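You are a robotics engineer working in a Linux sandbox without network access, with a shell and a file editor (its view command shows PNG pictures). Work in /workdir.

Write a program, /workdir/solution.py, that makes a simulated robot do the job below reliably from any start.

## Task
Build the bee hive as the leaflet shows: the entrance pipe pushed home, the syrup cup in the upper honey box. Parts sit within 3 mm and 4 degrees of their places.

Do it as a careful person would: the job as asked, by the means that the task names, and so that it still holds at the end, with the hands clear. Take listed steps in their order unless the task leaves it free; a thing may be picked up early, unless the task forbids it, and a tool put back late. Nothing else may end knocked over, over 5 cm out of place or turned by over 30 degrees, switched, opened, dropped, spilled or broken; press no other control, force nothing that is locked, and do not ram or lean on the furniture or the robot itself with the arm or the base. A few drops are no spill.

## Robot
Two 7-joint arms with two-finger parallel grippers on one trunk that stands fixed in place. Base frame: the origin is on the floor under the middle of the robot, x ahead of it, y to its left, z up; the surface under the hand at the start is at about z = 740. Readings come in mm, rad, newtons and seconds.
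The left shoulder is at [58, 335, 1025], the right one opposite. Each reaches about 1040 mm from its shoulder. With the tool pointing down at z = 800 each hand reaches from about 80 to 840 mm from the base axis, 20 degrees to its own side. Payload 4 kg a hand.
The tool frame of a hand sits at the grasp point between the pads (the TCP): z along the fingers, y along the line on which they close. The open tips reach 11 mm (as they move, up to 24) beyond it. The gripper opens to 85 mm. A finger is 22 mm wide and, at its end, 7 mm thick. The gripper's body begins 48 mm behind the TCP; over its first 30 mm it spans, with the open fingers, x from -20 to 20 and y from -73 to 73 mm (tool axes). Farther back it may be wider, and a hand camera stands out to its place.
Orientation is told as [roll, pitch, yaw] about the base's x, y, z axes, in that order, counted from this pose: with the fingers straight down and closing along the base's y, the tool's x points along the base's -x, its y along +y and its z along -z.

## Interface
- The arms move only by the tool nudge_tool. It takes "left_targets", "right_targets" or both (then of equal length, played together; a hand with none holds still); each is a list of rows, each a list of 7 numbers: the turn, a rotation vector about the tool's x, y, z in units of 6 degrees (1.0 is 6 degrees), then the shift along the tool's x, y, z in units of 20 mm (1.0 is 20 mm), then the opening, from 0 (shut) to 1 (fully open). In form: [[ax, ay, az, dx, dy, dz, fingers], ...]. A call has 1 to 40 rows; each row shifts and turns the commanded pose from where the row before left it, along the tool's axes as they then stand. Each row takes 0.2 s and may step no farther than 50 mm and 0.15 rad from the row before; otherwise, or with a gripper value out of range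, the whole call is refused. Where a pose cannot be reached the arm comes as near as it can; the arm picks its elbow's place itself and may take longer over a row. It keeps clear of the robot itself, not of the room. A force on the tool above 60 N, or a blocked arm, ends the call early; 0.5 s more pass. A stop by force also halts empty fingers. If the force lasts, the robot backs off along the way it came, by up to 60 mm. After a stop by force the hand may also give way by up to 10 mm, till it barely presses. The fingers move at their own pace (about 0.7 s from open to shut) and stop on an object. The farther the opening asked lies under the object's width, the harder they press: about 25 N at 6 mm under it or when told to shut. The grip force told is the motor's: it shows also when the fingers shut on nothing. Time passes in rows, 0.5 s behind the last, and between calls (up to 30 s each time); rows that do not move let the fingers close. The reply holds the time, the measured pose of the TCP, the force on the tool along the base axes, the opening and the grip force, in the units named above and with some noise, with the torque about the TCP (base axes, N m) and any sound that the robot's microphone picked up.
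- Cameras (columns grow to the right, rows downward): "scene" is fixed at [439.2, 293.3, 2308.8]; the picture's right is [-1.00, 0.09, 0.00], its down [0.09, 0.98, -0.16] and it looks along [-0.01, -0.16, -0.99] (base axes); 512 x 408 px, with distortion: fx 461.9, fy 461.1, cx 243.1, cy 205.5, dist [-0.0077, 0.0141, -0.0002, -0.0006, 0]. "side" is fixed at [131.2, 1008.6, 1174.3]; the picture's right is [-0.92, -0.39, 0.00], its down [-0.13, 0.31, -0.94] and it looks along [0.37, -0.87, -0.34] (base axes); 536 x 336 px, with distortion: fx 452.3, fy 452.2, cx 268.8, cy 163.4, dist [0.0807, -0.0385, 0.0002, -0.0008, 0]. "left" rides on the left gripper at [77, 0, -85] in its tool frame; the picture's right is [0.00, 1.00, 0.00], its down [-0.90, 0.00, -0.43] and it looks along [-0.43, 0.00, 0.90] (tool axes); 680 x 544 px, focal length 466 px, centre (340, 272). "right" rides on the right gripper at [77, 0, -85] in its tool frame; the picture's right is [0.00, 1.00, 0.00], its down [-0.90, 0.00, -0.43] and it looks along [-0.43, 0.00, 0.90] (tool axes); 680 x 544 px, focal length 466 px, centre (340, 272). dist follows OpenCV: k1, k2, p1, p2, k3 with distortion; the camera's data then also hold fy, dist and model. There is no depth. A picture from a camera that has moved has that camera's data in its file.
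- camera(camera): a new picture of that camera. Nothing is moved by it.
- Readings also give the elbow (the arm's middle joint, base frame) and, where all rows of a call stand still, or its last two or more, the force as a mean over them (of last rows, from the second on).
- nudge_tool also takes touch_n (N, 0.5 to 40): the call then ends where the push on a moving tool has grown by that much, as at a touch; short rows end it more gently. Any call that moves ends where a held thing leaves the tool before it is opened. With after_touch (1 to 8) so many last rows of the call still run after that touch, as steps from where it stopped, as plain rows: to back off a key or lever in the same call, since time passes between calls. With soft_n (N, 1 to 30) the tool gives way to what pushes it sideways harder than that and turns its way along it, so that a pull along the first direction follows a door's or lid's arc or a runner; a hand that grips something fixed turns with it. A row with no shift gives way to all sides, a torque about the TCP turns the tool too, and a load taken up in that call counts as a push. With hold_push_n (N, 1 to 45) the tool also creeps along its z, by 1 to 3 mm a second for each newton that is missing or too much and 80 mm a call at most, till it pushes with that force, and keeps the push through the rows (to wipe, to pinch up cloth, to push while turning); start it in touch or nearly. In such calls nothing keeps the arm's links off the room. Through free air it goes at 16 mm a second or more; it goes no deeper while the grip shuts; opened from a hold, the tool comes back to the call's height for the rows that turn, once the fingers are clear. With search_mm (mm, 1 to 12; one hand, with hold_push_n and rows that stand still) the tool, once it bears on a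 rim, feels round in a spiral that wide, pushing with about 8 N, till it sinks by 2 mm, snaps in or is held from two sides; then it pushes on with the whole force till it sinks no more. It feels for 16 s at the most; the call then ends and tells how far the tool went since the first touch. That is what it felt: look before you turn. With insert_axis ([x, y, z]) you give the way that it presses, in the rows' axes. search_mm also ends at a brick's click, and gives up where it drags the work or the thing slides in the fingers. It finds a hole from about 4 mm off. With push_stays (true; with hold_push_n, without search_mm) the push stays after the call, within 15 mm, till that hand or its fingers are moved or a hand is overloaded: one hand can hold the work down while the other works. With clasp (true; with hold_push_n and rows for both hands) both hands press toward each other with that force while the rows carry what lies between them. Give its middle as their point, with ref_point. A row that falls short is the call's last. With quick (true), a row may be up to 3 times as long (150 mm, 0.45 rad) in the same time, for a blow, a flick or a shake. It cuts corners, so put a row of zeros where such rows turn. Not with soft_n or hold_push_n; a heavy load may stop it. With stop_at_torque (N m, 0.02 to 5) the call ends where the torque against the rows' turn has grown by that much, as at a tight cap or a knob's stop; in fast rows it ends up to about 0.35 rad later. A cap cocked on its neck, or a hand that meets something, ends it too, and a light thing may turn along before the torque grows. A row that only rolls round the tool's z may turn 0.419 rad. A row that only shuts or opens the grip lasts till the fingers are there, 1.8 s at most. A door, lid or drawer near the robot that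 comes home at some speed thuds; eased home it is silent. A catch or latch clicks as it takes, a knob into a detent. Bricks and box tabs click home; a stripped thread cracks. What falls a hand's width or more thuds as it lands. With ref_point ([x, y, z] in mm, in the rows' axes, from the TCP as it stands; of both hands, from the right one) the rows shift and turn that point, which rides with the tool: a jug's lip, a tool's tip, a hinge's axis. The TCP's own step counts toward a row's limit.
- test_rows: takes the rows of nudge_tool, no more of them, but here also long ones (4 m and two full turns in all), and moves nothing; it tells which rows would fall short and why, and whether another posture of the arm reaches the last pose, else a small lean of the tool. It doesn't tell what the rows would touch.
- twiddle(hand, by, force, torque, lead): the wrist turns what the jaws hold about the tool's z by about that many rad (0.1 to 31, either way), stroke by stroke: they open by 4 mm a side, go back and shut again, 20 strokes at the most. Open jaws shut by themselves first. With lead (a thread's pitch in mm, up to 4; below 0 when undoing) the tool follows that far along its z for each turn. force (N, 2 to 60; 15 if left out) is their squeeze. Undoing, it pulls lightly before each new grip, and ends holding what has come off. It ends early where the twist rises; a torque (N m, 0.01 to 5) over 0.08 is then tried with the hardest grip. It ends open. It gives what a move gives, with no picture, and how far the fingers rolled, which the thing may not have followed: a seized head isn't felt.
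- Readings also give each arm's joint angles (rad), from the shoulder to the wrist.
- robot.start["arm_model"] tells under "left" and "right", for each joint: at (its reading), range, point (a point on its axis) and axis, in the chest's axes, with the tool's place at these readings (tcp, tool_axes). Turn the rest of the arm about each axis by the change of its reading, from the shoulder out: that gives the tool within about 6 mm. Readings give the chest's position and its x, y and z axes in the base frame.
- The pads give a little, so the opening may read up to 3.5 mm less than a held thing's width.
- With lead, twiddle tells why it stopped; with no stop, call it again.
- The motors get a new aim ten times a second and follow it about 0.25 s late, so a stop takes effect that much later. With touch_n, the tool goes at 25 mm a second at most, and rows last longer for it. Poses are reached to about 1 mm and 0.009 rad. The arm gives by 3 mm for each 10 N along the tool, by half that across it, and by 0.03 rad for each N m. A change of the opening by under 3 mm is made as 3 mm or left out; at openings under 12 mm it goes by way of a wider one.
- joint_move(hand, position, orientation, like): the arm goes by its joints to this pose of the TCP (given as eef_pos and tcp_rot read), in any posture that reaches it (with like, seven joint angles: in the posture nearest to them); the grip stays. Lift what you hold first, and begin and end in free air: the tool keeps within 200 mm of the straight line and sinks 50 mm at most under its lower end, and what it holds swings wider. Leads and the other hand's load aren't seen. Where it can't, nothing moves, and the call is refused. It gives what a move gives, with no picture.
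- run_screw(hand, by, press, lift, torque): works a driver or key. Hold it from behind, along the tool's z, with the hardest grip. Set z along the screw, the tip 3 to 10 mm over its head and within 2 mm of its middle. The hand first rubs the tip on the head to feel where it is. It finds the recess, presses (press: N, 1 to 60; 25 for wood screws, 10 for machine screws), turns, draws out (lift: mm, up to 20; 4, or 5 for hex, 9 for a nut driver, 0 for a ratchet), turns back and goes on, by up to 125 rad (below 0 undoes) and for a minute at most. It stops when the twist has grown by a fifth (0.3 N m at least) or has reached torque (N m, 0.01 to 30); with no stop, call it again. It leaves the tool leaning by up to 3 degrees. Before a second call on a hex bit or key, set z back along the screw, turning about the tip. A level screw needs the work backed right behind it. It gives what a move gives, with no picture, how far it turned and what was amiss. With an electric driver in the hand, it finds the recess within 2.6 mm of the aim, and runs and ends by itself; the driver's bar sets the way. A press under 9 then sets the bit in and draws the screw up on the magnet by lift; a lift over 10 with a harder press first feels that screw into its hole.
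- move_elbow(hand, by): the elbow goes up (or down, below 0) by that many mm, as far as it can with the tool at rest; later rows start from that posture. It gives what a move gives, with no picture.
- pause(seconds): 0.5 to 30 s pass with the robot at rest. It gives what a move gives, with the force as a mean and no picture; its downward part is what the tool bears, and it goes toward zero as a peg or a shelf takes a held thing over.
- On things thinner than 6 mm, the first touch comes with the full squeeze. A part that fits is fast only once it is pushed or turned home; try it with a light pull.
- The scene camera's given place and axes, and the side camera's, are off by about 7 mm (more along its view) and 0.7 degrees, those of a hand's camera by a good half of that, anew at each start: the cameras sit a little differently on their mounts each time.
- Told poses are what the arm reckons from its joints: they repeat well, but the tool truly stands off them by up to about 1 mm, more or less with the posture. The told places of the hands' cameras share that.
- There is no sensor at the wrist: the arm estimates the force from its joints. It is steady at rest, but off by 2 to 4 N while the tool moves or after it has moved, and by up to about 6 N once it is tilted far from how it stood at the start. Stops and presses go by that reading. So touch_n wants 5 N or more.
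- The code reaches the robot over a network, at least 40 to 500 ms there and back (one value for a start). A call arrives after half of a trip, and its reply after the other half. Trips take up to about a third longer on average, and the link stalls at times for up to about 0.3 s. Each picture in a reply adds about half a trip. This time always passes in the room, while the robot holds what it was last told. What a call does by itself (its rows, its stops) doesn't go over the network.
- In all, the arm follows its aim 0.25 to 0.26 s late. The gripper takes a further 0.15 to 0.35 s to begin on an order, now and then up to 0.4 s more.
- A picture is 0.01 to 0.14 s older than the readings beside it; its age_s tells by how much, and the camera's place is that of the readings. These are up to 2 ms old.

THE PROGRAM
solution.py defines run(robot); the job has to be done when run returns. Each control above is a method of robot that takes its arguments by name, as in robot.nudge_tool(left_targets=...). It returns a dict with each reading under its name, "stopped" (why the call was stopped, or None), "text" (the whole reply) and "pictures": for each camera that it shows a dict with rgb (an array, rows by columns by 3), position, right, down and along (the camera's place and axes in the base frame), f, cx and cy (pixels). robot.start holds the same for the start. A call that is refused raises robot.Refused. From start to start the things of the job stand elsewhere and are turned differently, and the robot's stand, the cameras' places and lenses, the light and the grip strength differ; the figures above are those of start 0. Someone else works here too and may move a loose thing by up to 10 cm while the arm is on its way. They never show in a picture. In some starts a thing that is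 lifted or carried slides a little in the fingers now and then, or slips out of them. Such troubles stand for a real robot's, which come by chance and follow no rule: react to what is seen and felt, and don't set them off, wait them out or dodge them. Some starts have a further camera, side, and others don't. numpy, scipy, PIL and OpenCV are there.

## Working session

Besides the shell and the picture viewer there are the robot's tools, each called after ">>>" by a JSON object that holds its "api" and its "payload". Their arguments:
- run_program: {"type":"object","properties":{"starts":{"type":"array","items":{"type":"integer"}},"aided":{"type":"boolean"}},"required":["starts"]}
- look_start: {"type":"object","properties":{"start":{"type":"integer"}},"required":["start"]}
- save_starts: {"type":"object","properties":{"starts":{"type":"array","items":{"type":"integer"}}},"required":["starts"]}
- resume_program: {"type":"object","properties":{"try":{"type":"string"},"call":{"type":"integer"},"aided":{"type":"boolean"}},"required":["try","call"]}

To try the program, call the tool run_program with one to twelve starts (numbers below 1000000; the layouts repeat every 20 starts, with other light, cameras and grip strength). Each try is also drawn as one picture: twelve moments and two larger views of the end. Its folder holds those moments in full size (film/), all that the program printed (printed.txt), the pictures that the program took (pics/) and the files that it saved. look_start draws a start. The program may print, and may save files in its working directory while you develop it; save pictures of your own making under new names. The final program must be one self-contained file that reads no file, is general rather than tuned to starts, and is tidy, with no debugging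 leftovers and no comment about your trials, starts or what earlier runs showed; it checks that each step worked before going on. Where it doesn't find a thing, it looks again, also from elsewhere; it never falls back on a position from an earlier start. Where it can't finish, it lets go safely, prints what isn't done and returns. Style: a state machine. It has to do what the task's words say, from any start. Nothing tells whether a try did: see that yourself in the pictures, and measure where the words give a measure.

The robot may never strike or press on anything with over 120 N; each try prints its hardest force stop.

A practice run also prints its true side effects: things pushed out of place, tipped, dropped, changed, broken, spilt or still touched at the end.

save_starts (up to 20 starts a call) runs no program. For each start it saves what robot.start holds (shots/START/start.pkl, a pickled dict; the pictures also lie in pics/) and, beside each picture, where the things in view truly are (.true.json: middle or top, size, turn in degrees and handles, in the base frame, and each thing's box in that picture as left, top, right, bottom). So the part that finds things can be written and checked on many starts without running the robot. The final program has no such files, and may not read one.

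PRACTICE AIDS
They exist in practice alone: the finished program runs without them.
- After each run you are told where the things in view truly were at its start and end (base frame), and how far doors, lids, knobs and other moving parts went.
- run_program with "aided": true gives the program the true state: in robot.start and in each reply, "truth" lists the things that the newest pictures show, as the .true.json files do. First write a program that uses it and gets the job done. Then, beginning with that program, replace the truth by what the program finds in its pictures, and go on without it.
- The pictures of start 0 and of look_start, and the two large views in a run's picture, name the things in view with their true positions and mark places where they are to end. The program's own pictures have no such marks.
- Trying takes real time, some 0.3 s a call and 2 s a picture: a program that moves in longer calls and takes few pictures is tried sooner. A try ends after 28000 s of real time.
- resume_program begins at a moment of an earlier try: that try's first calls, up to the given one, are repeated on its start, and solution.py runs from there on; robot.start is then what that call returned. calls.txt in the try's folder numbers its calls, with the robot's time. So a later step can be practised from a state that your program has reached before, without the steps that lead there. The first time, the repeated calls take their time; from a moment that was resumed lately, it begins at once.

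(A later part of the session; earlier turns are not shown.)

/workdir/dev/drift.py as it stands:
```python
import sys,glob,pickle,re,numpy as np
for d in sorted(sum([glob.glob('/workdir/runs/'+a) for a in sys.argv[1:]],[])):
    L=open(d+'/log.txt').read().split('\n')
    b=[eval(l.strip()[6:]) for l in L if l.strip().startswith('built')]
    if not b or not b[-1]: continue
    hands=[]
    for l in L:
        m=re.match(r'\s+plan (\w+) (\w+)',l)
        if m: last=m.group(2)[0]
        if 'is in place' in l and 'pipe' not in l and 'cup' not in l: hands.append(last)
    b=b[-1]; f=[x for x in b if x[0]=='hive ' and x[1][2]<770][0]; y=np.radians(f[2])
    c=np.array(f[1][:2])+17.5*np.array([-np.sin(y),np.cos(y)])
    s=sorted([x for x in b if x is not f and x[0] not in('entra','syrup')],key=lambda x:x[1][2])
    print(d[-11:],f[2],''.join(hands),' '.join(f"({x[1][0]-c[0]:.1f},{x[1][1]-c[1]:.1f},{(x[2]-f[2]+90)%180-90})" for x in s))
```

>>> {"api": "run_program", "payload": {"starts": [71,76,61,63,69,73,74,68,65,78,60,67], "aided": true}}

```text
start 71: the program ran to its end; ended at 790 s after 369 calls; force stops 0; side effects: none; picture: runs/027_start71/film.png
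truly, at the start (base frame, mm): hive floor middle [341.0, -13.0, 757.0], turned -7.0 degrees; nest box middle [352.0, 174.0, 771.0], turned 176.0 degrees; brood box middle [525.0, -200.0, 766.0], turned 5.0 degrees; honey box middle [329.0, -208.0, 762.0], turned -88.0 degrees; honey box middle [531.0, 136.0, 762.0], turned -143.0 degrees; syrup cup middle [466.0, 357.0, 752.0], turned 108.0 degrees; inner cover middle [636.0, 340.0, 750.0], turned -22.0 degrees; hive roof middle [534.0, -441.0, 772.0], turned -12.0 degrees; entrance pipe middle [351.0, -409.0, 752.0], turned 15.0 degrees; hive leaflet middle [789.0, -105.0, 873.0], turned -79.0 degrees
truly, at the end (base frame, mm): hive floor middle [341.0, -10.0, 757.0], turned -7.0 degrees; nest box middle [342.0, 8.0, 793.0], turned -7.0 degrees; brood box middle [343.0, 8.0, 838.0], turned -7.0 degrees; honey box middle [343.0, 8.0, 874.0], turned -7.0 degrees; honey box middle [342.0, 7.0, 906.0], turned -7.0 degrees; syrup cup middle [343.0, 7.0, 900.0], turned 147.0 degrees; inner cover middle [342.0, 7.0, 926.0], turned -8.0 degrees; hive roof middle [342.0, 8.0, 952.0], turned -7.0 degrees; entrance pipe middle [335.0, -56.0, 785.0], turned 93.0 degrees
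Setback: the nest box has slid too far in the fingers
Setback: the right hand was stopped: stopped in row 7 (right hand): the held thing left the tool; the commanded pose is now the measured one
Setback: the right hand was stopped: stopped in row 5 (right hand): the held thing left the tool; the commanded pose is now the measured one
The hive is built.

start 76: the program ran to its end; ended at 680 s after 379 calls; force stops 0; side effects: none; picture: runs/027_start76/film.png
truly, at the start (base frame, mm): hive floor middle [726.0, -53.0, 757.0], turned -85.0 degrees; nest box middle [500.0, 145.0, 771.0], turned 11.0 degrees; brood box middle [782.0, -228.0, 766.0], turned 141.0 degrees; honey box middle [563.0, -254.0, 762.0], turned -40.0 degrees; honey box middle [724.0, 204.0, 762.0], turned 67.0 degrees; syrup cup middle [434.0, 289.0, 752.0], turned -24.0 degrees; inner cover middle [658.0, 427.0, 750.0], turned -123.0 degrees; hive roof middle [671.0, -510.0, 772.0], turned -168.0 degrees; entrance pipe middle [532.0, -428.0, 752.0], turned 70.0 degrees
truly, at the end (base frame, mm): hive floor middle [727.0, -53.0, 757.0], turned -85.0 degrees; nest box middle [745.0, -51.0, 793.0], turned -85.0 degrees; brood box middle [746.0, -52.0, 838.0], turned -85.0 degrees; honey box middle [746.0, -51.0, 906.0], turned -86.0 degrees; honey box middle [746.0, -52.0, 874.0], turned -85.0 degrees; syrup cup middle [747.0, -51.0, 900.0], turned -41.0 degrees; inner cover middle [746.0, -52.0, 926.0], turned -86.0 degrees; hive roof middle [746.0, -51.0, 952.0], turned -86.0 degrees; entrance pipe middle [681.0, -57.0, 785.0], turned -85.0 degrees
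Setback: the fingers did not close on the entrance pipe
The hive is built.

start 61: the program ran to its end; ended at 767 s after 390 calls; force stops 0; side effects: none; picture: runs/027_start61/film.png
truly, at the start (base frame, mm): hive floor middle [647.0, 23.0, 757.0], turned 97.0 degrees; nest box middle [441.0, 140.0, 771.0], turned 20.0 degrees; brood box middle [679.0, -214.0, 766.0], turned -89.0 degrees; honey box middle [473.0, -126.0, 762.0], turned -92.0 degrees; honey box middle [701.0, 252.0, 762.0], turned 89.0 degrees; syrup cup middle [411.0, 288.0, 752.0], turned -40.0 degrees; inner cover middle [531.0, 390.0, 750.0], turned 2.0 degrees; hive roof middle [691.0, -413.0, 772.0], turned 149.0 degrees; entrance pipe middle [408.0, -436.0, 752.0], turned 154.0 degrees
truly, at the end (base frame, mm): hive floor middle [645.0, 23.0, 757.0], turned 97.0 degrees; nest box middle [628.0, 21.0, 793.0], turned 97.0 degrees; brood box middle [628.0, 20.0, 838.0], turned 97.0 degrees; honey box middle [628.0, 20.0, 874.0], turned 97.0 degrees; honey box middle [628.0, 20.0, 906.0], turned 97.0 degrees; syrup cup middle [628.0, 20.0, 900.0], turned 58.0 degrees; inner cover middle [628.0, 20.0, 926.0], turned 97.0 degrees; hive roof middle [628.0, 21.0, 952.0], turned 97.0 degrees; entrance pipe middle [693.0, 29.0, 785.0], turned 97.0 degrees
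Setback: the right hand was stopped: stopped in row 4 (right hand): the held thing left the tool; the commanded pose is now the measured one
Setback: the left hand was stopped: stopped in row 1 (left hand): the held thing left the tool; the commanded pose is now the measured one
Setback: the left hand was stopped: stopped in row 4 (left hand): the held thing left the tool; the commanded pose is now the measured one
The hive is built.

start 63: the program ran to its end; ended at 623 s after 340 calls; force stops 0; side effects: none; picture: runs/027_start63/film.png
truly, at the start (base frame, mm): hive floor middle [467.0, 70.0, 757.0], turned 126.0 degrees; nest box middle [399.0, 275.0, 771.0], turned -168.0 degrees; brood box middle [616.0, -162.0, 766.0], turned -61.0 degrees; honey box middle [417.0, -165.0, 762.0], turned 35.0 degrees; honey box middle [579.0, 280.0, 762.0], turned 92.0 degrees; syrup cup middle [367.0, 466.0, 752.0], turned -90.0 degrees; inner cover middle [674.0, 484.0, 750.0], turned 3.0 degrees; hive roof middle [584.0, -378.0, 772.0], turned 165.0 degrees; entrance pipe middle [410.0, -297.0, 752.0], turned -126.0 degrees; hive leaflet middle [834.0, 133.0, 873.0], turned -89.0 degrees
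truly, at the end (base frame, mm): hive floor middle [466.0, 67.0, 757.0], turned 125.0 degrees; nest box middle [452.0, 57.0, 793.0], turned 125.0 degrees; brood box middle [452.0, 57.0, 838.0], turned 125.0 degrees; honey box middle [452.0, 57.0, 874.0], turned 125.0 degrees; honey box middle [451.0, 56.0, 906.0], turned 125.0 degrees; syrup cup middle [452.0, 55.0, 900.0], turned 171.0 degrees; inner cover middle [451.0, 57.0, 926.0], turned 126.0 degrees; hive roof middle [450.0, 56.0, 952.0], turned -55.0 degrees; entrance pipe middle [504.0, 95.0, 785.0], turned 125.0 degrees
The hive is built.

start 69: the program ran to its end; ended at 623 s after 341 calls; force stops 0; side effects: none; picture: runs/027_start69/film.png
truly, at the start (base frame, mm): hive floor middle [432.0, -25.0, 757.0], turned 94.0 degrees; nest box middle [388.0, 138.0, 771.0], turned -91.0 degrees; brood box middle [526.0, -197.0, 766.0], turned -94.0 degrees; honey box middle [343.0, -217.0, 762.0], turned 126.0 degrees; honey box middle [559.0, 147.0, 762.0], turned 2.0 degrees; syrup cup middle [496.0, 275.0, 752.0], turned 85.0 degrees; inner cover middle [480.0, 444.0, 750.0], turned -62.0 degrees; hive roof middle [454.0, -418.0, 772.0], turned -10.0 degrees; entrance pipe middle [324.0, -427.0, 752.0], turned 31.0 degrees; hive leaflet middle [764.0, -73.0, 873.0], turned -100.0 degrees
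truly, at the end (base frame, mm): hive floor middle [428.0, -26.0, 757.0], turned 94.0 degrees; nest box middle [410.0, -26.0, 793.0], turned 94.0 degrees; brood box middle [411.0, -26.0, 838.0], turned 95.0 degrees; honey box middle [410.0, -26.0, 874.0], turned 94.0 degrees; honey box middle [411.0, -27.0, 906.0], turned 94.0 degrees; syrup cup middle [410.0, -26.0, 900.0], turned -46.0 degrees; inner cover middle [411.0, -28.0, 926.0], turned 95.0 degrees; hive roof middle [410.0, -27.0, 952.0], turned -86.0 degrees; entrance pipe middle [475.0, -21.0, 785.0], turned 94.0 degrees
The hive is built.

start 73: the program ran to its end; ended at 554 s after 314 calls; force stops 0; side effects: none; picture: runs/027_start73/film.png
truly, at the start (base frame, mm): hive floor middle [433.0, -52.0, 757.0], turned -179.0 degrees; nest box middle [431.0, 129.0, 771.0], turned 91.0 degrees; brood box middle [626.0, -124.0, 766.0], turned -72.0 degrees; honey box middle [442.0, -238.0, 762.0], turned -107.0 degrees; honey box middle [627.0, 63.0, 762.0], turned -99.0 degrees; syrup cup middle [711.0, 255.0, 752.0], turned 105.0 degrees; inner cover middle [603.0, 409.0, 750.0], turned 81.0 degrees; hive roof middle [646.0, -461.0, 772.0], turned 173.0 degrees; entrance pipe middle [457.0, -366.0, 752.0], turned -25.0 degrees
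truly, at the end (base frame, mm): hive floor middle [432.0, -59.0, 757.0], turned -179.0 degrees; nest box middle [432.0, -77.0, 793.0], turned -179.0 degrees; brood box middle [432.0, -77.0, 838.0], turned -179.0 degrees; honey box middle [432.0, -76.0, 874.0], turned -179.0 degrees; honey box middle [431.0, -77.0, 906.0], turned -179.0 degrees; syrup cup middle [432.0, -77.0, 900.0], turned -26.0 degrees; inner cover middle [430.0, -77.0, 926.0], turned -179.0 degrees; hive roof middle [431.0, -77.0, 952.0], turned 1.0 degrees; entrance pipe middle [431.0, -13.0, 785.0], turned -179.0 degrees
The hive is built.

start 74: the program ran to its end; ended at 795 s after 380 calls; force stops 0; side effects: none; picture: runs/027_start74/film.png
truly, at the start (base frame, mm): hive floor middle [622.0, 40.0, 757.0], turned -111.0 degrees; nest box middle [559.0, 278.0, 771.0], turned 116.0 degrees; brood box middle [675.0, -181.0, 766.0], turned 104.0 degrees; honey box middle [503.0, -142.0, 762.0], turned -17.0 degrees; honey box middle [780.0, 227.0, 762.0], turned -109.0 degrees; syrup cup middle [717.0, 466.0, 752.0], turned 93.0 degrees; inner cover middle [845.0, 439.0, 750.0], turned -107.0 degrees; hive roof middle [601.0, -441.0, 772.0], turned -142.0 degrees; entrance pipe middle [460.0, -345.0, 752.0], turned 179.0 degrees
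truly, at the end (base frame, mm): hive floor middle [625.0, 39.0, 757.0], turned -111.0 degrees; nest box middle [641.0, 32.0, 793.0], turned -111.0 degrees; brood box middle [641.0, 32.0, 838.0], turned -111.0 degrees; honey box middle [641.0, 33.0, 874.0], turned -111.0 degrees; honey box middle [642.0, 33.0, 906.0], turned -111.0 degrees; syrup cup middle [643.0, 33.0, 900.0], turned 27.0 degrees; inner cover middle [642.0, 33.0, 926.0], turned -111.0 degrees; hive roof middle [643.0, 33.0, 952.0], turned -111.0 degrees; entrance pipe middle [581.0, 56.0, 785.0], turned 69.0 degrees
Setback: the left hand was stopped: stopped in row 7 (left hand): the held thing left the tool; the commanded pose is now the measured one
Setback: the left hand was stopped: stopped in row 7 (left hand): the held thing left the tool; the commanded pose is now the measured one
The hive is built.

start 68: the program ran to its end; ended at 615 s after 357 calls; force stops 0; side effects: none; picture: runs/027_start68/film.png
truly, at the start (base frame, mm): hive floor middle [484.0, -64.0, 757.0], turned -178.0 degrees; nest box middle [588.0, 109.0, 771.0], turned -104.0 degrees; brood box middle [650.0, -327.0, 766.0], turned -117.0 degrees; honey box middle [482.0, -273.0, 762.0], turned -94.0 degrees; honey box middle [673.0, -102.0, 762.0], turned 108.0 degrees; syrup cup middle [436.0, 261.0, 752.0], turned 140.0 degrees; inner cover middle [709.0, 329.0, 750.0], turned 6.0 degrees; hive roof middle [598.0, -514.0, 772.0], turned 175.0 degrees; entrance pipe middle [468.0, -435.0, 752.0], turned -133.0 degrees
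truly, at the end (base frame, mm): hive floor middle [482.0, -77.0, 757.0], turned -179.0 degrees; nest box middle [482.0, -95.0, 793.0], turned -179.0 degrees; brood box middle [482.0, -95.0, 838.0], turned -179.0 degrees; honey box middle [481.0, -95.0, 906.0], turned -179.0 degrees; honey box middle [481.0, -95.0, 874.0], turned -179.0 degrees; syrup cup middle [482.0, -95.0, 900.0], turned -128.0 degrees; inner cover middle [481.0, -95.0, 926.0], turned -179.0 degrees; hive roof middle [481.0, -95.0, 952.0], turned 2.0 degrees; entrance pipe middle [479.0, -30.0, 785.0], turned 1.0 degrees
Setback: the right hand was stopped: stopped in row 5 (right hand): the held thing left the tool; the commanded pose is now the measured one
The hive is built.

start 65: the program ran to its end; ended at 595 s after 348 calls; force stops 0; side effects: none; picture: runs/027_start65/film.png
truly, at the start (base frame, mm): hive floor middle [611.0, 47.0, 757.0], turned -88.0 degrees; nest box middle [500.0, 260.0, 771.0], turned 148.0 degrees; brood box middle [704.0, -149.0, 766.0], turned 24.0 degrees; honey box middle [510.0, -121.0, 762.0], turned -112.0 degrees; honey box middle [717.0, 206.0, 762.0], turned 96.0 degrees; syrup cup middle [541.0, 469.0, 752.0], turned -154.0 degrees; inner cover middle [800.0, 389.0, 750.0], turned 126.0 degrees; hive roof middle [653.0, -385.0, 772.0], turned 40.0 degrees; entrance pipe middle [493.0, -392.0, 752.0], turned -154.0 degrees
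truly, at the end (base frame, mm): hive floor middle [613.0, 48.0, 757.0], turned -88.0 degrees; nest box middle [631.0, 49.0, 793.0], turned -88.0 degrees; brood box middle [631.0, 48.0, 838.0], turned -88.0 degrees; honey box middle [632.0, 48.0, 906.0], turned -88.0 degrees; honey box middle [632.0, 48.0, 874.0], turned -88.0 degrees; syrup cup middle [632.0, 48.0, 900.0], turned 118.0 degrees; inner cover middle [632.0, 48.0, 926.0], turned -88.0 degrees; hive roof middle [632.0, 48.0, 952.0], turned 92.0 degrees; entrance pipe middle [567.0, 48.0, 785.0], turned -88.0 degrees
Setback: the brood box is not where it was
The hive is built.

start 78: the program ran to its end; ended at 717 s after 340 calls; force stops 0; side effects: none; picture: runs/027_start78/film.png
truly, at the start (base frame, mm): hive floor middle [688.0, -15.0, 757.0], turned 168.0 degrees; nest box middle [513.0, 147.0, 771.0], turned -81.0 degrees; brood box middle [737.0, -240.0, 766.0], turned -177.0 degrees; honey box middle [524.0, -239.0, 762.0], turned 23.0 degrees; honey box middle [696.0, 170.0, 762.0], turned -96.0 degrees; syrup cup middle [528.0, 24.0, 752.0], turned 132.0 degrees; inner cover middle [648.0, 361.0, 750.0], turned 159.0 degrees; hive roof middle [641.0, -476.0, 772.0], turned 91.0 degrees; entrance pipe middle [486.0, -429.0, 752.0], turned 19.0 degrees
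truly, at the end (base frame, mm): hive floor middle [688.0, -16.0, 757.0], turned 168.0 degrees; nest box middle [685.0, -33.0, 793.0], turned 168.0 degrees; brood box middle [685.0, -33.0, 838.0], turned 168.0 degrees; honey box middle [685.0, -33.0, 906.0], turned 168.0 degrees; honey box middle [685.0, -32.0, 874.0], turned 168.0 degrees; syrup cup middle [685.0, -32.0, 900.0], turned 75.0 degrees; inner cover middle [685.0, -33.0, 926.0], turned 169.0 degrees; hive roof middle [685.0, -32.0, 952.0], turned 169.0 degrees; entrance pipe middle [698.0, 30.0, 785.0], turned 168.0 degrees
The hive is built.

start 60: the program ran to its end; ended at 2874 s after 1277 calls; force stops 0; side effects: none; picture: runs/027_start60/film.png
truly, at the start (base frame, mm): hive floor middle [374.0, -8.0, 757.0], turned 67.0 degrees; nest box middle [380.0, 243.0, 771.0], turned 92.0 degrees; brood box middle [573.0, -87.0, 766.0], turned -125.0 degrees; honey box middle [371.0, -195.0, 762.0], turned 74.0 degrees; honey box middle [601.0, 212.0, 762.0], turned 114.0 degrees; syrup cup middle [418.0, 402.0, 752.0], turned -5.0 degrees; inner cover middle [559.0, 482.0, 750.0], turned -139.0 degrees; hive roof middle [522.0, -441.0, 772.0], turned 139.0 degrees; entrance pipe middle [301.0, -398.0, 752.0], turned 7.0 degrees; hive leaflet middle [806.0, 16.0, 873.0], turned -99.0 degrees
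truly, at the end (base frame, mm): hive floor middle [373.0, -7.0, 757.0], turned 67.0 degrees; nest box middle [358.0, -1.0, 793.0], turned 67.0 degrees; brood box middle [569.0, -238.0, 766.0], turned 135.0 degrees; honey box middle [371.0, -195.0, 762.0], turned 74.0 degrees; honey box middle [421.0, 270.0, 762.0], turned -90.0 degrees; syrup cup middle [418.0, 402.0, 752.0], turned -5.0 degrees; inner cover middle [559.0, 482.0, 750.0], turned -139.0 degrees; hive roof middle [522.0, -441.0, 772.0], turned 139.0 degrees; entrance pipe middle [343.0, -341.0, 763.0], turned 19.0 degrees
truly, parts that move: right louvre window slat one turns from -1 (shut) to 71 (open) degrees: 0 at the start, 0 to 0 on the way, 0 at the end
Setback: the right hand was stopped: stopped in row 8 (right hand): the held thing left the tool; the commanded pose is now the measured one
Setback: the entrance pipe is not to be found
Setback: the entrance pipe is not to be found
Setback: the entrance pipe is not to be found
Setback: the entrance pipe is not to be found
Setback: the entrance pipe is not to be found
Not done: entrance pipe, brood box, honey box, honey box, syrup cup, inner cover, roof.

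start 67: the program ran to its end; ended at 598 s after 311 calls; force stops 0; side effects: none; picture: runs/027_start67/film.png
truly, at the start (base frame, mm): hive floor middle [508.0, 141.0, 757.0], turned -85.0 degrees; nest box middle [384.0, 323.0, 771.0], turned 171.0 degrees; brood box middle [589.0, -59.0, 766.0], turned -121.0 degrees; honey box middle [411.0, -52.0, 762.0], turned -178.0 degrees; honey box middle [575.0, 324.0, 762.0], turned -69.0 degrees; syrup cup middle [432.0, 475.0, 752.0], turned -115.0 degrees; inner cover middle [650.0, 591.0, 750.0], turned 63.0 degrees; hive roof middle [581.0, -305.0, 772.0], turned -162.0 degrees; entrance pipe middle [410.0, -250.0, 752.0], turned -13.0 degrees
truly, at the end (base frame, mm): hive floor middle [511.0, 142.0, 757.0], turned -84.0 degrees; nest box middle [529.0, 144.0, 793.0], turned -84.0 degrees; brood box middle [528.0, 144.0, 838.0], turned -84.0 degrees; honey box middle [528.0, 144.0, 906.0], turned -84.0 degrees; honey box middle [528.0, 144.0, 874.0], turned -84.0 degrees; syrup cup middle [528.0, 144.0, 900.0], turned 161.0 degrees; inner cover middle [529.0, 143.0, 926.0], turned -84.0 degrees; hive roof middle [528.0, 145.0, 952.0], turned 95.0 degrees; entrance pipe middle [465.0, 137.0, 785.0], turned -84.0 degrees
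The hive is built.
```

```bash
cd /workdir && python3 dev/drift.py '027_*'; cut -c1-260 runs/027_start60/log.txt | sed -n 1,110p
```

```text
027_start60 67 l (1.1,-0.8,0)
027_start61 97 lrrllr (0.4,0.1,0) (0.4,-0.9,0) (0.4,-0.9,0) (0.4,-0.9,0) (0.4,-0.9,0) (0.4,0.1,0)
027_start63 125 lrlllr (0.3,0.0,0) (0.3,0.0,0) (0.3,0.0,0) (-0.7,-1.0,0) (-0.7,0.0,1) (-1.7,-1.0,0)
027_start65 -88 lrlrlr (0.5,0.4,0) (0.5,-0.6,0) (1.5,-0.6,0) (1.5,-0.6,0) (1.5,-0.6,0) (1.5,-0.6,0)
027_start67 -84 lllllr (0.6,0.2,0) (-0.4,0.2,0) (-0.4,0.2,0) (-0.4,0.2,0) (0.6,-0.8,0) (-0.4,1.2,-1)
027_start68 -179 lrrrlr (-0.3,-0.5,0) (-0.3,-0.5,0) (-1.3,-0.5,0) (-1.3,-0.5,0) (-1.3,-0.5,0) (-1.3,-0.5,1)
027_start69 94 lrrlll (-0.5,1.2,0) (0.5,1.2,1) (-0.5,1.2,0) (0.5,0.2,0) (0.5,-0.8,1) (-0.5,0.2,0)
027_start71 -7 lrrllr (-1.1,0.6,0) (-0.1,0.6,0) (-0.1,0.6,0) (-1.1,-0.4,0) (-1.1,-0.4,-1) (-1.1,0.6,0)
027_start73 -179 lrrllr (-0.3,-0.5,0) (-0.3,-0.5,0) (-0.3,0.5,0) (-1.3,-0.5,0) (-2.3,-0.5,0) (-1.3,-0.5,0)
027_start74 -111 lrlllr (-0.3,-0.7,0) (-0.3,-0.7,0) (-0.3,0.3,0) (0.7,0.3,0) (0.7,0.3,0) (1.7,0.3,0)
027_start76 -85 rrrrlr (0.6,0.5,0) (1.6,-0.5,0) (1.6,-0.5,0) (1.6,0.5,-1) (1.6,-0.5,-1) (1.6,0.5,-1)
027_start78 168 rrlrlr (0.6,0.1,0) (0.6,0.1,0) (0.6,1.1,0) (0.6,0.1,0) (0.6,0.1,1) (0.6,1.1,1)
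    
== survey  t=0 call=0 cpu=0
    PRINT    cal 27 rms 0.74 z 740.23 [[-0.72, -2.59, -9.33, -0.36, 0.31, 0.07], [2.57, -0.55, -3.67, 0.18, 0.05, 0.21]]
    PRINT    cal 29 rms 0.71 z 740.2 [[-0.83, -2.53, -9.4, -0.35, 0.33, 0.08], [2.52, -0.47, -3.73, 0.19, 0.06, 0.22]]
    
== choose  t=83.0 call=34 cpu=28
    plan nest left 0.17 True [ 0.  0. -0.] False
    
== inspect nest t=83.0 call=34 cpu=28
    pic 15 at_floor left call=36
    fit floor [-0.2 -0.3 -1.1 0.1 0.0 -0.1] sup 0.76 p 0.76 n 160 true-est [0.7 -0.1 0.9] yaw 0.4 tilt 0
    pic 16 at_nest left call=38
    fit nest [0.0 0.1 -0.0 -0.1 0.0 0.0] sup 0.79 p 0.79 n 379 true-est [-0.0 0.6 -0.2] yaw 0.4 tilt 0
    plan nest left 0.18 True [ 0.  0. -0.] False
    
== pick nest t=118.6 call=38 cpu=29
    pic 17 over_nest left call=40
    fit nest [0.0 -0.3 0.3 -0.2 0.1 -0.0] sup 0.84 p 0.84 n 238 true-est [-0.2 0.6 -0.5] yaw 0.4 tilt 0
    gap 18.1 F [-0.  1.  0.] [-0.3 0.1 0.2 0.3 0.4 0.0]
    pic 18 held_nest left call=48
    inhand nest [-0.0 0.3 1.1 -0.2 -0.0 0.1] sup 0.83 n 143 true-est [0.1 -0.1 -0.4] yaw 0.5 tilt 0
    
== bring nest t=134.7 call=48 cpu=29
    pic 19 held_nest left call=50
    inhand nest [-0.2 0.2 -1.2 -0.0 0.0 -0.0] sup 0.85 n 140 true-est [0.5 0.4 -1.0] yaw 0.5 tilt 0
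    fit floor [0.2 -0.4 0.5 -0.0 0.0 0.4] sup 0.73 p 0.73 n 49 true-est [0.3 -0.2 0.4] yaw 0.0 tilt 0
    
== set_down nest t=139.0 call=50 cpu=29
    aligned [0.1 0.2 6.7 0.1 -0.1 -0.1] bias [0.3 -2.3 1.0 0.0 -0.4 -0.3]
    left 1.5 F [-0.  3.  9.] aside [-0.2  0.3]
    
== release nest t=150.2 call=57 cpu=29
    
== verify nest t=154.9 call=60 cpu=29
    pic 20 at_nest left call=63
    verify [0.0 -0.3 0.7 -0.1 0.1 0.0] 0.79 379 true-est [0.5 0.1 0.1] yaw 0.3 tilt 0
    fit nest [0.0 -0.3 0.6 -0.0 0.0 0.0] sup 0.79 p 0.79 n 379 true-est [0.5 0.1 0.2] yaw 0.3 tilt 0
    PRINT The nest box is in place.
    built [('hive ', [373, -7, 757], 67, 0), ('nest ', [358, -1, 793], 67, 0)]
    
== choose  t=158.6 call=63 cpu=29
    plan pipe right 0.57 True [ -0. -20.   0.] True
    
== inspect pipe t=158.6 call=63 cpu=29
    pic 21 at_nest right call=66
    fit nest [-0.3 -0.4 0.5 -0.0 0.0 -0.1] sup 0.80 p 0.80 n 379 true-est [0.3 0.5 -0.3] yaw 0.4 tilt 0
    pic 22 at_pipe right call=68
    fit pipe [-5.7 -1.7 0.0 0.0 -0.0 -0.2] sup 0.82 p 0.82 n 111 true-est [0.9 0.4 -0.2] yaw 0.5 tilt 0
    plan pipe right 0.61 True [ -0. -20.   0.] True
    
== pick pipe t=173.9 call=68 cpu=30
    pic 23 over_pipe right call=70
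    fit pipe [0.1 0.1 -0.2 0.0 -0.0 0.1] sup 0.88 p 0.88 n 92 true-est [0.8 0.2 -0.0] yaw 0.4 tilt 0
    gap 23.9 F [-1.  1.  2.] [-0.1 0.4 -0.1 0.1 0.1 0.2]
    pic 24 held_pipe right call=78
    inhand pipe [-0.5 1.0 1.1 0.6 -1.2 0.6] sup 0.85 n 67 true-est [0.5 -0.3 0.1] yaw 0.4 tilt 0
    
== bring pipe t=190.3 call=78 cpu=30
    STOP right stopped in row 8 (right hand): the held thing left the tool; the commanded pose is now the measured one
    TEXT heard: thud
    PRINT Setback: the right hand was stopped: stopped in row 8 (right hand): the held thing left the tool; the commanded pose is now the measured one
    
== recover pipe t=193.4 call=79 cpu=30
    
== choose pipe t=196.9 call=81 cpu=30
    pic 25 at_pipe right call=84
    fit pipe [7.7 8.7 0.0 -0.0 0.0 3.3] sup 0.13 p 0.04 n 106 true-est [-6.1 -79.6 -0.2] yaw -10.6 tilt 90
    search pipe []
    pic 26 at_pipe right call=86
    fit pipe [4.6 7.1 0.0 -0.0 -0.0 -4.2] sup 0.09 p 0.03 n 100 true-est [-5.6 -77.4 -0.2] yaw -3.1 tilt 90
    search pipe []
    pic 27 at_pipe right call=88
    pic 28 at_pipe right call=90
    search pipe []
    search pipe [(array([563., -11., 741.]), np.float64(0.27))]
    pic 59 at_pipe right call=156
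    fit pipe [1.8 1.4 0.0 0.0 0.0 -1.7] sup 0.38 p 0.38 n 53 true-est [-210.4 -319.3 -0.9] yaw -126.1 tilt 90
    search pipe []
    pic 60 at_pipe right call=158
    pic 61 at_pipe right call=160
    search pipe []
    search pipe [(array([ 343., -341.,  740.]), np.float64(0.36))]
    pic 92 at_pipe right call=225
    fit pipe [-0.5 0.2 0.0 -0.0 -0.0 -1.1] sup 0.49 p 0.49 n 127 true-est [11.9 4.5 -0.4] yaw -89.6 tilt 90
    search pipe []
    pic 93 at_pipe right call=227
    pic 94 at_pipe right call=229
    search pipe []
    search pipe [(array([ 343., -341.,  740.]), np.float64(0.27))]
    PRINT Setback: the entrance pipe is not to be found
    
== recover pipe t=650.4 call=292 cpu=71
    
== choose pipe t=650.4 call=292 cpu=71
    pic 125 at_pipe right call=294
    fit pipe [-0.3 -0.2 0.0 -0.0 -0.0 -0.8] sup 0.47 p 0.47 n 127 true-est [11.5 4.2 -0.1] yaw -89.5 tilt 90
    search pipe []
    pic 126 at_pipe right call=296
    fit pipe [-0.3 -0.2 0.0 -0.0 -0.0 -1.3] sup 0.47 p 0.47 n 127 true-est [11.5 4.1 -0.1] yaw -89.1 tilt 90
    search pipe []
    pic 127 at_pipe right call=298
    pic 128 at_pipe right call=300
    search pipe []
    search pipe [(array([572., 146., 741.]), np.float64(0.44))]
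    pic 159 at_pipe right call=366
    fit pipe [-1.5 -5.1 0.0 0.0 -0.0 0.9] sup 0.19 p 0.12 n 32 true-est [-231.1 -479.7 -0.6] yaw -162.3 tilt 90
    search pipe []
    pic 160 at_pipe right call=368
    pic 161 at_pipe right call=370
    search pipe []
```

View /workdir/runs/027_start60/film.png

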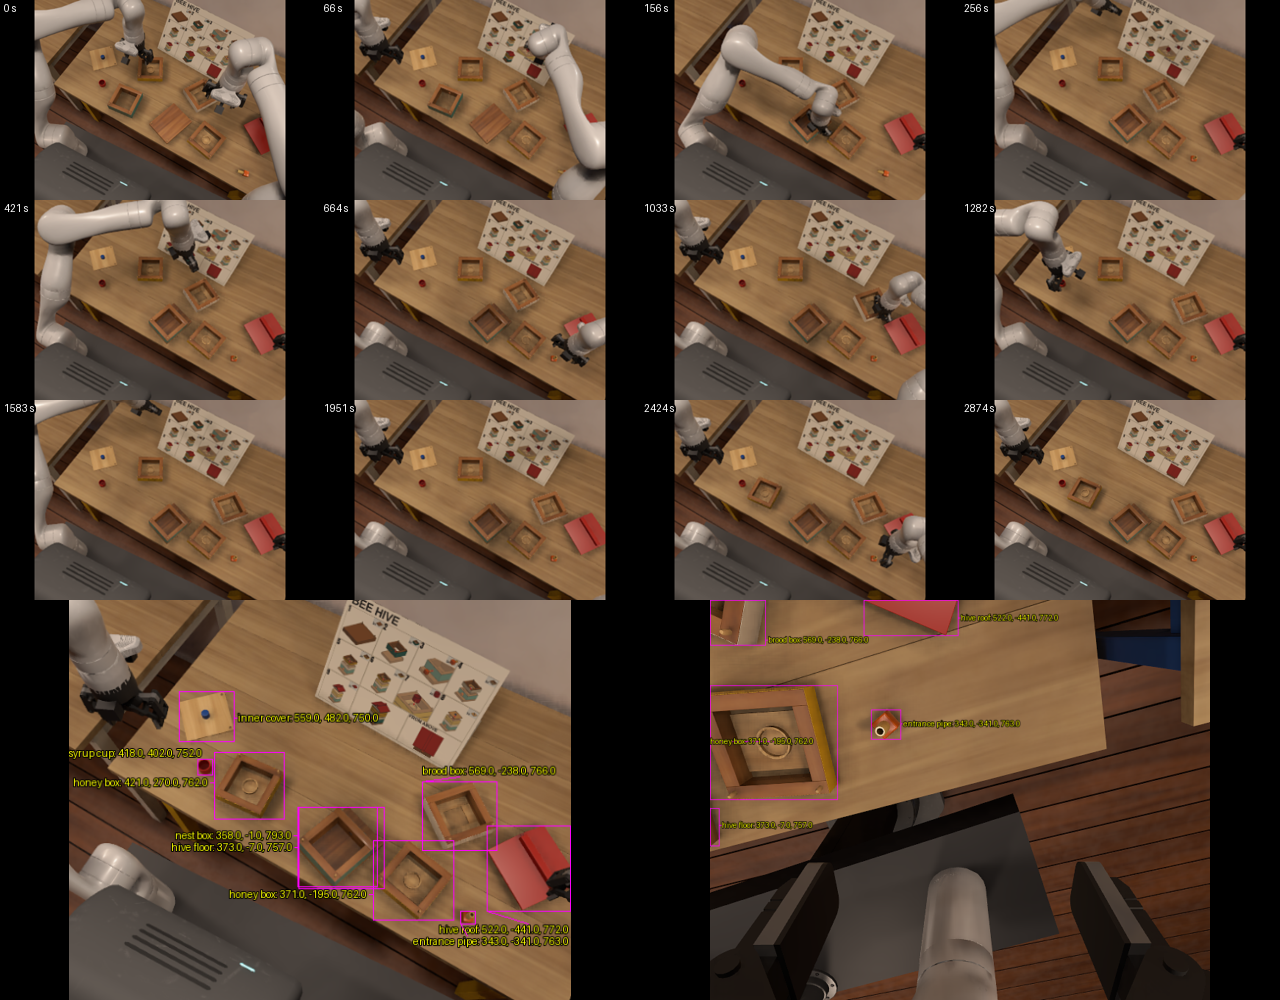

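```bash
cd /workdir && for d in runs/0*; do [ -f $d/log.txt ] && awk -v d=$d '/^== /{st=$2" "$3} /STOP.*left the tool/{print d, st, $6; f=1} f&&/TEXT heard/{print "      ",$0} f&&/^    fit .*true-est/{sub(/.*true-est/,""); print "      ",$0; f=0}' $d/log.txt; done | cut -c1-150; cat dev/dbg.py
```

```text
runs/012_start2 bring honey 11
           TEXT heard: thud
        [26.8 24.6 -0.1] yaw -1.6 tilt 0
runs/019_start3 bring roof 6
        [5.0 -41.6 0.6] yaw -11.7 tilt 0
runs/019_start5 pick roof 4
        [-1.1 -0.3 -0.3] yaw -179.5 tilt 0
runs/025_start22 bring cover 3
        [-0.3 -0.9 -0.0] yaw 0.4 tilt 0
runs/025_start23 bring pipe 3
        [-70.5 20.7 0.4] yaw -4.2 tilt 180
runs/025_start34 bring cup 9
        [47.8 1.6 -1.3] yaw 102.6 tilt 0
runs/025_start34 bring roof 11
           TEXT heard: thud
        [-32.7 -48.2 -0.7] yaw -6.0 tilt 0
runs/025_start36 bring brood 11
           TEXT heard: thud
        [1.2 22.2 -1.7] yaw 0.1 tilt 0
runs/026_start54 bring cup 6
           TEXT heard: thud
        [46.6 43.2 -0.4] yaw 107.7 tilt 0
runs/027_start60 bring pipe 8
           TEXT heard: thud
        [-6.1 -79.6 -0.2] yaw -10.6 tilt 90
runs/027_start61 pick honey 4
        [0.0 0.8 -1.3] yaw -0.5 tilt 0
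runs/027_start61 pick honey 1
        [-0.7 0.8 -1.5] yaw -0.4 tilt 0
runs/027_start61 pick honey 4
        [-1.0 1.3 -1.3] yaw -0.1 tilt 0
runs/027_start68 bring pipe 5
        [-33.1 2.6 0.4] yaw -22.9 tilt 180
runs/027_start71 bring pipe 7
        [71.8 -86.3 -0.5] yaw 74.1 tilt 90
runs/027_start71 bring roof 5
        [4.8 -38.2 -0.5] yaw 169.8 tilt 0
runs/027_start74 bring pipe 7
        [-28.6 -6.2 0.2] yaw 66.7 tilt 180
runs/027_start74 bring cover 7
        [10.8 32.4 0.2] yaw 0.4 tilt 0


import pickle, time as _time
SPOIL=None; STOP_AT=None
class _Dbg:
    KIND={'hive floor':'floor','nest box':'nest','brood box':'brood','honey box':'honey','syrup cup':'cup','inner cover':'cover','hive roof':'roof','entrance pipe':'pipe'}
    def __init__(s): s.n=0; s.f=None; s.truth=None; s.t=0; s.b=None; s.calls=0; s.last=None
    def log(s,*a,end='\n'):
        if s.f is None: s.f=open('log.txt','w')
        print('   ',*a,end=end,file=s.f,flush=True)
    def fmt(s,v): return '['+' '.join(f'{x:.1f}' for x in v*np.array([1,1,1,57.3,57.3,57.3])[:len(v)])+']'
    def state(s,b,st):
        if STOP_AT and st.__name__=='choose' and b.built and STOP_AT in [p.kind for p in b.built]: b.to_do=lambda:[]
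        s.b=b; s.log(f"\n== {st.__name__} {b.part.kind if b.part else ''} t={s.t} call={s.calls} cpu={_time.process_time():.0f}")
    def reply(s,arm,control,r):
        s.calls+=1; s.t=r.get('t',s.t)
        if r.get('truth') and control=='camera': s.truth=r['truth']
        if control=='camera': s.last=(r['pictures'][arm.name],{k:v for k,v in arm.reading.items() if k not in('pictures','arm_model')})
        if r.get('stopped'): s.log('STOP',arm.name,r['stopped'][:160])
        for l in r['text'].split('\n'):
            if any(w in l for w in('sound','heard','click','thud','fell short','falls short','felt')): s.log('TEXT',l[:200])
    def save(s,view,name):
        s.n+=1; b=s.b; pic=dict(s.last[0]); pic['rgb']=cv2.imencode('.png',np.ascontiguousarray(pic['rgb']))[1].tobytes()
        pickle.dump({'truth':s.truth,'pic':pic,'read':s.last[1],'hand':view.hand,'camera':view.camera,'tint':view.table_tint,'held':b.held,'table_z':b.table_z,
                     'things':[(t.kind,t.place,t is b.part,t in b.built) for t in b.things()]},open(f'v{s.n:03d}_{name}.pkl','wb'))
        if name!='sweep': s.log(f'pic {s.n} {name} {view.hand} call={s.calls}')
    def true(s,kind,place):
        c=[t for t in s.truth or [] if s.KIND.get(t['name'])==kind]
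        if not c: return ''
        off={'floor':(0,-17.5),'pipe':(0,12.5)}.get(kind,(0,0)); m=carry(place,(*off,HEIGHT[kind]/2)); t=min(c,key=lambda t:norm(np.array(t['centre'])-m))
        return f"true-est {s.fmt(np.r_[np.array(t['centre'][:2])-m[:2],t['foot_top_z'][0]-place[2,3]])} yaw {wrap(t['yaw']*DEG-yaw_of(place))/DEG:.1f} tilt {t['tilt']}"
    def fitted(s,b,part,fit): s.log('fit',part.kind,s.fmt(step_between(part.place,fit.place)),f'sup {fit.support:.2f} p {fit.presence:.2f} n {fit.count}',s.true(part.kind,fit.place))
    def inhand(s,b,fit):
        if fit.place is None: return s.log('inhand none')
        T=b.plan.arm.tool(); d=inverse(T)@fit.place@inverse(b.held)
        s.log('inhand',b.part.kind,s.fmt(step_between(np.eye(4),d)),f'sup {fit.support:.2f} n {fit.count}',s.true(b.part.kind,fit.place))
    def spoil(s,b):
        if SPOIL is not None: b.held=b.held@shift(*SPOIL)
    def aligned(s,b): s.log('aligned',s.fmt(step_between(b.entry(),b.plan.arm.tool()@b.held)),'bias',s.fmt(b.plan.arm.bias))
    def errors(s,b): s.log('built',[(t['name'][:5],[int(x) for x in t['centre']],int(t['yaw']),t['tilt']) for t in s.truth or [] if norm(np.array(t['centre'][:2])-b.built[0].place[:2,3])<100])
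DBG=_Dbg()
_print=print
def print(*a,**k):
    if 'file' in k: return _print(*a,**k)
    DBG.log('PRINT',*a)
    if 'Setback' in str(a[0]) or 'Not done' in str(a[0]) or 'built' in str(a[0]): _print(*[str(x)[:150] for x in a],**k)
```

```bash
cd /workdir && cat src/a_geom.py src/b_shapes.py
```

```text
"""Builds the bee hive as its leaflet shows.

Lengths are in mm and angles in rad. A pose is a 4 x 4 matrix. A part's frame has its origin in the
middle of its underside, z up and y toward the back of the hive, where the pegs are.
"""
import collections
import contextlib
import functools
import itertools

import cv2
import numpy as np
from scipy import ndimage, optimize
from scipy.spatial import ConvexHull
from scipy.spatial.transform import Rotation

DEG, QUARTER = np.pi / 180, np.pi / 2
X, Y, Z = np.eye(3)
TABLE_Z = 740.0
HANDS = ("left", "right")
BOXES = ("nest", "brood", "honey")

HEIGHT = {"floor": 22.0, "nest": 49.2, "brood": 39.0, "honey": 31.1, "cover": 3.1, "cup": 23.8, "roof": 63.6,
          "pipe": 23.7}
HALF, WALL, INNER = 65.1, 56.0, 47.05       # from a box's middle to a wall's outside, middle and inside
PLATE, RING_HEIGHT, PEG_HEIGHT = 3.1, 9.1, 13.3
ENTRANCE_Z, PIPE_TIP = 23.5, 36.0
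PLAIN, PEG, KEY = range(3)                  # edges: plain, telling back from front, telling the kind


# ---------------------------------------------------------------- poses

def pose(position=(0, 0, 0), rotation=np.eye(3)):
    matrix = np.eye(4)
    matrix[:3, :3], matrix[:3, 3] = rotation, position
    return matrix


def shift(x=0.0, y=0.0, z=0.0):
    return pose((x, y, z))


def turn(vector):
    return pose(rotation=cv2.Rodrigues(np.array(vector, float))[0])


def upright(x, y, z, yaw):
    return shift(x, y, z) @ turn(yaw * Z)


def inverse(matrix):
    return pose(-matrix[:3, :3].T @ matrix[:3, 3], matrix[:3, :3].T)


def carry(matrix, points):
    return np.asarray(points, float) @ matrix[:3, :3].T + matrix[:3, 3]


def nudged(matrix, step):
    """The pose shifted by step[:3] and turned by step[3:], both in its own axes."""
    return matrix @ pose(step[:3]) @ turn(step[3:])


def step_between(first, second):
    """The step for which nudged(first, step) is second."""
    change = inverse(first) @ second
    return np.concatenate([change[:3, 3], Rotation.from_matrix(change[:3, :3]).as_rotvec()])


def steps_about(frame):
    """Six unit steps, as rows: the shifts along a frame's axes and the turns about them."""
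    axes = frame[:3, :3].T
    return np.block([[axes, np.zeros((3, 3))], [np.cross(frame[:3, 3], axes), axes]])


def yaw_of(matrix):
    return np.arctan2(matrix[1, 0] - matrix[0, 1], matrix[0, 0] + matrix[1, 1])


def tilt_of(matrix):
    return np.arccos(np.clip(matrix[2, 2], -1, 1))


def levelled(matrix):
    return upright(*matrix[:3, 3], yaw_of(matrix))


def angle_between(first, second):
    return np.arccos(np.clip((np.sum(first[:3, :3] * second[:3, :3]) - 1) / 2, -1, 1))


def wrap(angle):
    return (angle + np.pi) % (2 * np.pi) - np.pi


def unit(vectors):
    return vectors / np.maximum(np.linalg.norm(vectors, axis=-1, keepdims=True), 1e-9)


def norm(vector):
    return float(np.linalg.norm(vector))


# ---------------------------------------------------------------- shapes

class Shape:
    """A rigid thing: convex solids that hide and collide, edges to be found, and coloured spots."""

    def __init__(self):
        self.solids, self.edge_rows, self.spots, self.colours = [], [], np.zeros((0, 6)), []

    def solid(self, corners):
        hull = ConvexHull(np.asarray(corners, float))
        planes = np.unique(np.round(hull.equations, 5), axis=0)
        self.solids.append((planes[:, :3], -planes[:, 3], hull.points[hull.vertices]))

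    def block(self, xs, ys, zs):
        self.solid(list(itertools.product(xs, ys, zs)))

    def rod(self, start, end, radius, sides=10):
        ring = circle(np.subtract(end, start), radius, sides)[0]
        self.solid(np.vstack([start + ring, end + ring]))

    def edge(self, start, end, radius=0.0, facing=(0, 0, 0), tag=PLAIN, pitch=4.0, margin=2.0, count=None):
        """A straight edge, or with a radius the outline of a rod or of a rounding that faces one way."""
        start, end = np.array(start, float), np.array(end, float)
        length, along = norm(end - start), unit(end - start)
        facing = unit(np.array(facing, float))
        for distance in np.linspace(margin, length - margin, count or max(2, int(length / pitch))):
            for side in ((radius, -radius) if radius else (0.0,)):
                self.edge_rows.append([*(start + distance * along), *along, side, *facing, tag])

    def loop(self, corners, **options):
        for start, end in zip(corners, np.roll(corners, -1, axis=0)):
            self.edge(start, end, **options)

    def round_edge(self, middle, axis, radius, count, tag=PLAIN):
        for offset, along in zip(*circle(axis, radius, count)):
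            self.edge_rows.append([*(np.array(middle) + offset), *along, 0, 0, 0, 0, tag])

    def rounded_block(self, xs, ys, zs, radius, pitch=4.0, frame=np.eye(4)):
        low, high = np.array([xs, ys, zs], float).T
        self.solid(carry(frame, list(itertools.product(*zip(low + 0.45 * radius, high - 0.45 * radius)))))
        for axis in range(3):
            for signs in itertools.product((-1, 1), repeat=2):
                facing = np.insert(np.array(signs, float), axis, 0)
                start = np.where(facing > 0, high - radius, low + radius)
                end = np.where(facing == 0, high - radius, start)
                self.edge(*carry(frame, [start, end]), radius, frame[:3, :3] @ facing, pitch=pitch, margin=1.0)

    def paint(self, colour, points, facing=(0, 0, 0)):
        self.spots = np.vstack([self.spots, np.hstack([points, np.tile(facing, (len(points), 1))])])
        self.colours += [colour] * len(points)

    def done(self, pitch=9.0):
        """Adds the skin: points along the solids' edges, by which clearances are judged."""
        self.edges = np.array(self.edge_rows).reshape(-1, 11)
        skin = []
        for normals, offsets, corners in self.solids:
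            on_face = np.abs(corners @ normals.T - offsets) < 0.02
            for i, j in itertools.combinations(range(len(corners)), 2):
                if (on_face[i] & on_face[j]).sum() >= 2:
                    skin += list(np.linspace(corners[i], corners[j], int(norm(corners[i] - corners[j]) / pitch) + 2))
        self.skin = np.unique(np.round(skin, 1), axis=0)
        self.radius = np.linalg.norm(self.skin, axis=1).max()
        return self


def circle(axis, radius, count):
    """Offsets and tangents of points round an axis."""
    axis = unit(np.array(axis, float))
    first = unit(np.cross(axis, X if abs(axis[0]) < 0.9 else Y))
    angles = (np.arange(count)[:, None] + 0.5) * 2 * np.pi / count
    offsets = np.cos(angles) * first + np.sin(angles) * np.cross(axis, first)
    return radius * offsets, np.cross(axis, offsets)


def square(half, z):
    return np.array([(-half, -half, z), (half, -half, z), (half, half, z), (-half, half, z)], float)


def grid(xs, ys, zs):
    return np.array(list(itertools.product(xs, ys, zs)), float)


def add_pegs(shape, top):
    for x in (-WALL, WALL):
        shape.rod((x, WALL, top), (x, WALL, top + PEG_HEIGHT - 2), 2.7, 6)
        shape.edge((x, WALL, top), (x, WALL, top + PEG_HEIGHT - 3), 3.0, tag=PEG, margin=1.5, count=3)
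        shape.round_edge((x, WALL, top + PEG_HEIGHT), Z, 1.8, 6, tag=PEG)


def floor_shape():
    shape, top = Shape(), HEIGHT["floor"]
    shape.rounded_block((-64.8, 64.8), (-100.2, 64.8), (0, top), 2.7)
    shape.edge_rows = [row for row in shape.edge_rows if row[9] >= 0]       # the lower edges are lost in shadow
    shape.paint("cedar", grid(np.linspace(-52, 52, 6), np.linspace(-88, 44, 7), [top]))
    add_pegs(shape, top)
    return shape.done()


def box_shape(kind, colour):
    shape, top = Shape(), HEIGHT[kind]
    for side in (-1, 1):
        shape.block((-HALF, HALF), (side * INNER, side * HALF), (0, top))
        shape.block((side * INNER, side * HALF), (-HALF, HALF), (0, top))
    for half, z in ((HALF, top), (INNER, top), (HALF, 0)):
        shape.loop(square(half, z))
    for corner in square(HALF, 0):
        shape.edge(corner, corner + top * Z)
    add_pegs(shape, top)
    for side in (turn(k * QUARTER * Z) for k in range(4)):
        shape.paint("cedar", carry(side, grid(np.linspace(-44, 44, 6), [WALL], [top])))
        shape.paint(colour, carry(side, grid((-50, -34, -18, 18, 34, 50), [HALF], (0.35 * top, 0.65 * top))),
                    carry(side, Y))
    if kind == "nest":
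        shape.loop(square(INNER, 0))
        for y in (-HALF, -INNER):
            shape.round_edge((0, y, ENTRANCE_Z), Y, 7.35, 12, tag=PEG)
    elif kind == "brood":
        for side in (-1, 1):
            shape.block((-INNER, INNER), (side * 25, side * INNER), (0, PLATE))
            shape.block((side * 25, side * INNER), (-INNER, INNER), (0, PLATE))
        shape.loop(square(INNER, PLATE))
        shape.loop(square(25.0, PLATE), tag=KEY)
    else:
        shape.block((-INNER, INNER), (-INNER, INNER), (0, PLATE))
        for radius in (17.8, 20.6):
            shape.round_edge((0, 0, RING_HEIGHT), Z, radius, 24, tag=KEY)
    return shape.done()


def cup_shape():
    shape, top = Shape(), HEIGHT["cup"]
    shape.rod((0, 0, 0), (0, 0, top), 16.8, 16)
    shape.edge((0, 0, 0), (0, 0, top), 17.0, count=6)
    for radius, z in ((17.0, top), (14.3, top), (17.0, 0)):
        shape.round_edge((0, 0, z), Z, radius, 32)
    for radius, z in ((15.6, top), (17.0, 8), (17.0, 16)):
        shape.paint("red", circle(Z, radius, 12)[0] + z * Z)
    return shape.done()


def cover_shape():
    shape = Shape()
    shape.block((-65, 65), (-65, 65), (0, PLATE))
    shape.loop(square(65.0, PLATE))
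    for x in (-WALL, WALL):
        shape.round_edge((x, WALL, PLATE), Z, 3.7, 12, tag=PEG)
    shape.rod((0, 0, PLATE), (0, 0, 19.5), 10.4, 16)
    shape.edge((0, 0, PLATE), (0, 0, 18), 10.7, tag=KEY, count=4)
    shape.round_edge((0, 0, PLATE), Z, 10.7, 20, tag=KEY)
    shape.paint("blue", circle(Z, 5, 12)[0] + 20 * Z)
    return shape.done()


def roof_shape():
    shape = Shape()
    shape.solid([(x, y, z) for y in (-65, 65) for x, z in ((-65, 0), (65, 0), (-65, 20), (65, 20), (0, 45))])
    for flip in (0, np.pi):
        slope = turn(flip * Z) @ shift(z=49.7) @ turn(18.9 * DEG * Y)
        shape.rounded_block((-0.5, 85), (-77.9, 77.9), (-5.8, 0), 0.6, frame=slope)
        shape.paint("red", carry(slope, grid((25, 50, 75), np.linspace(-66, 66, 6), [0])))
    shape.rounded_block((-9, 9), (-70, 70), (40, HEIGHT["roof"]), 2.4)
    return shape.done()


def pipe_shape():
    shape, middle = Shape(), HEIGHT["pipe"] / 2
    shape.rounded_block((-middle, middle), (-10.85, 10.85), (0, 2 * middle), 1.5, pitch=2.0)
    shape.rod((0, 10.85, middle), (0, PIPE_TIP - 1, middle), 6.7, 12)
    shape.edge((0, 10.85, middle), (0, PIPE_TIP - 3, middle), 6.95, tag=KEY, count=10)
    for y, radius, count in ((PIPE_TIP, 5.0, 12), (10.85, 6.95, 12), (-10.85, 4.0, 16)):
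        shape.round_edge((0, y, middle), Y, radius, count, tag=KEY)
    for k in range(4):
        face = shift(z=middle) @ turn(k * QUARTER * Y)
        shape.paint("orange", carry(face, grid((-7, 0, 7), (-6, 0, 6), [middle])))
    return shape.done()


def leaflet_shape():
    """A card that stands like a tent; its frame lies in the middle of its front foot."""
    shape = Shape()
    shape.solid([(x, y, z) for x in (-210, 210) for y, z in ((0, 0), (152, 265), (195, 0))])
    shape.loop([(-210, 0, 0), (210, 0, 0), (210, 152, 265), (-210, 152, 265)], pitch=8.0)
    return shape.done(pitch=40.0)


def finger_reach(gap):
    """How far the finger tips stand beyond the TCP."""
    return 57.15 * np.sqrt(1 - (gap / 114.3 - 0.096) ** 2) - 32.6


@functools.lru_cache(maxsize=None)
def finger_shape(gap):
    shape, tip, face = Shape(), finger_reach(gap), gap / 2
    for side in (-1, 1):
        shape.block((-11, 11), (side * face, side * (face + 7.5)), (tip - 38, tip))
        shape.solid([(x, side * y, z) for x in (-8.5, 8.5) for y, z in
                     ((face + 5, tip), (face + 12.5, tip), (face + 22, tip - 38), (face + 5, tip - 38))])
        shape.solid([(x, side * y, z) for x in (-20, 20) for y, z in
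                     ((face + 5, tip - 37), (face + 34, tip - 37), (min(face + 62, 75), -60), (70, -90), (0, -90), (0, -60))])
    return shape.done(pitch=6.0)


def wrist_shape():
    """The gripper's housing, the hand camera and the last link."""
    shape = Shape()
    shape.rod((0, 0, -78), (0, 0, -360), 55.0)
    shape.block((30, 105), (-45, 45), (-130, -62))
    return shape.done(pitch=14.0)


SHAPES = {"floor": floor_shape(), "nest": box_shape("nest", "teal"), "brood": box_shape("brood", "white"),
          "honey": box_shape("honey", "yellow"), "cup": cup_shape(), "cover": cover_shape(), "roof": roof_shape(),
          "pipe": pipe_shape(), "leaflet": leaflet_shape()}
WRIST = wrist_shape()


class Part:
    """A thing on the table, with where it is believed to be."""

    def __init__(self, kind, place):
        self.kind, self.shape, self.place, self.sure = kind, SHAPES[kind], place, True

    def middle(self):
        return middle_of(self.kind, self.place)


def middle_of(kind, place):
    return carry(place, (0, -17.7 if kind == "floor" else 0, HEIGHT[kind] / 2))


def bodies_of(parts):
    return [(part.shape, part.place) for part in parts]
```

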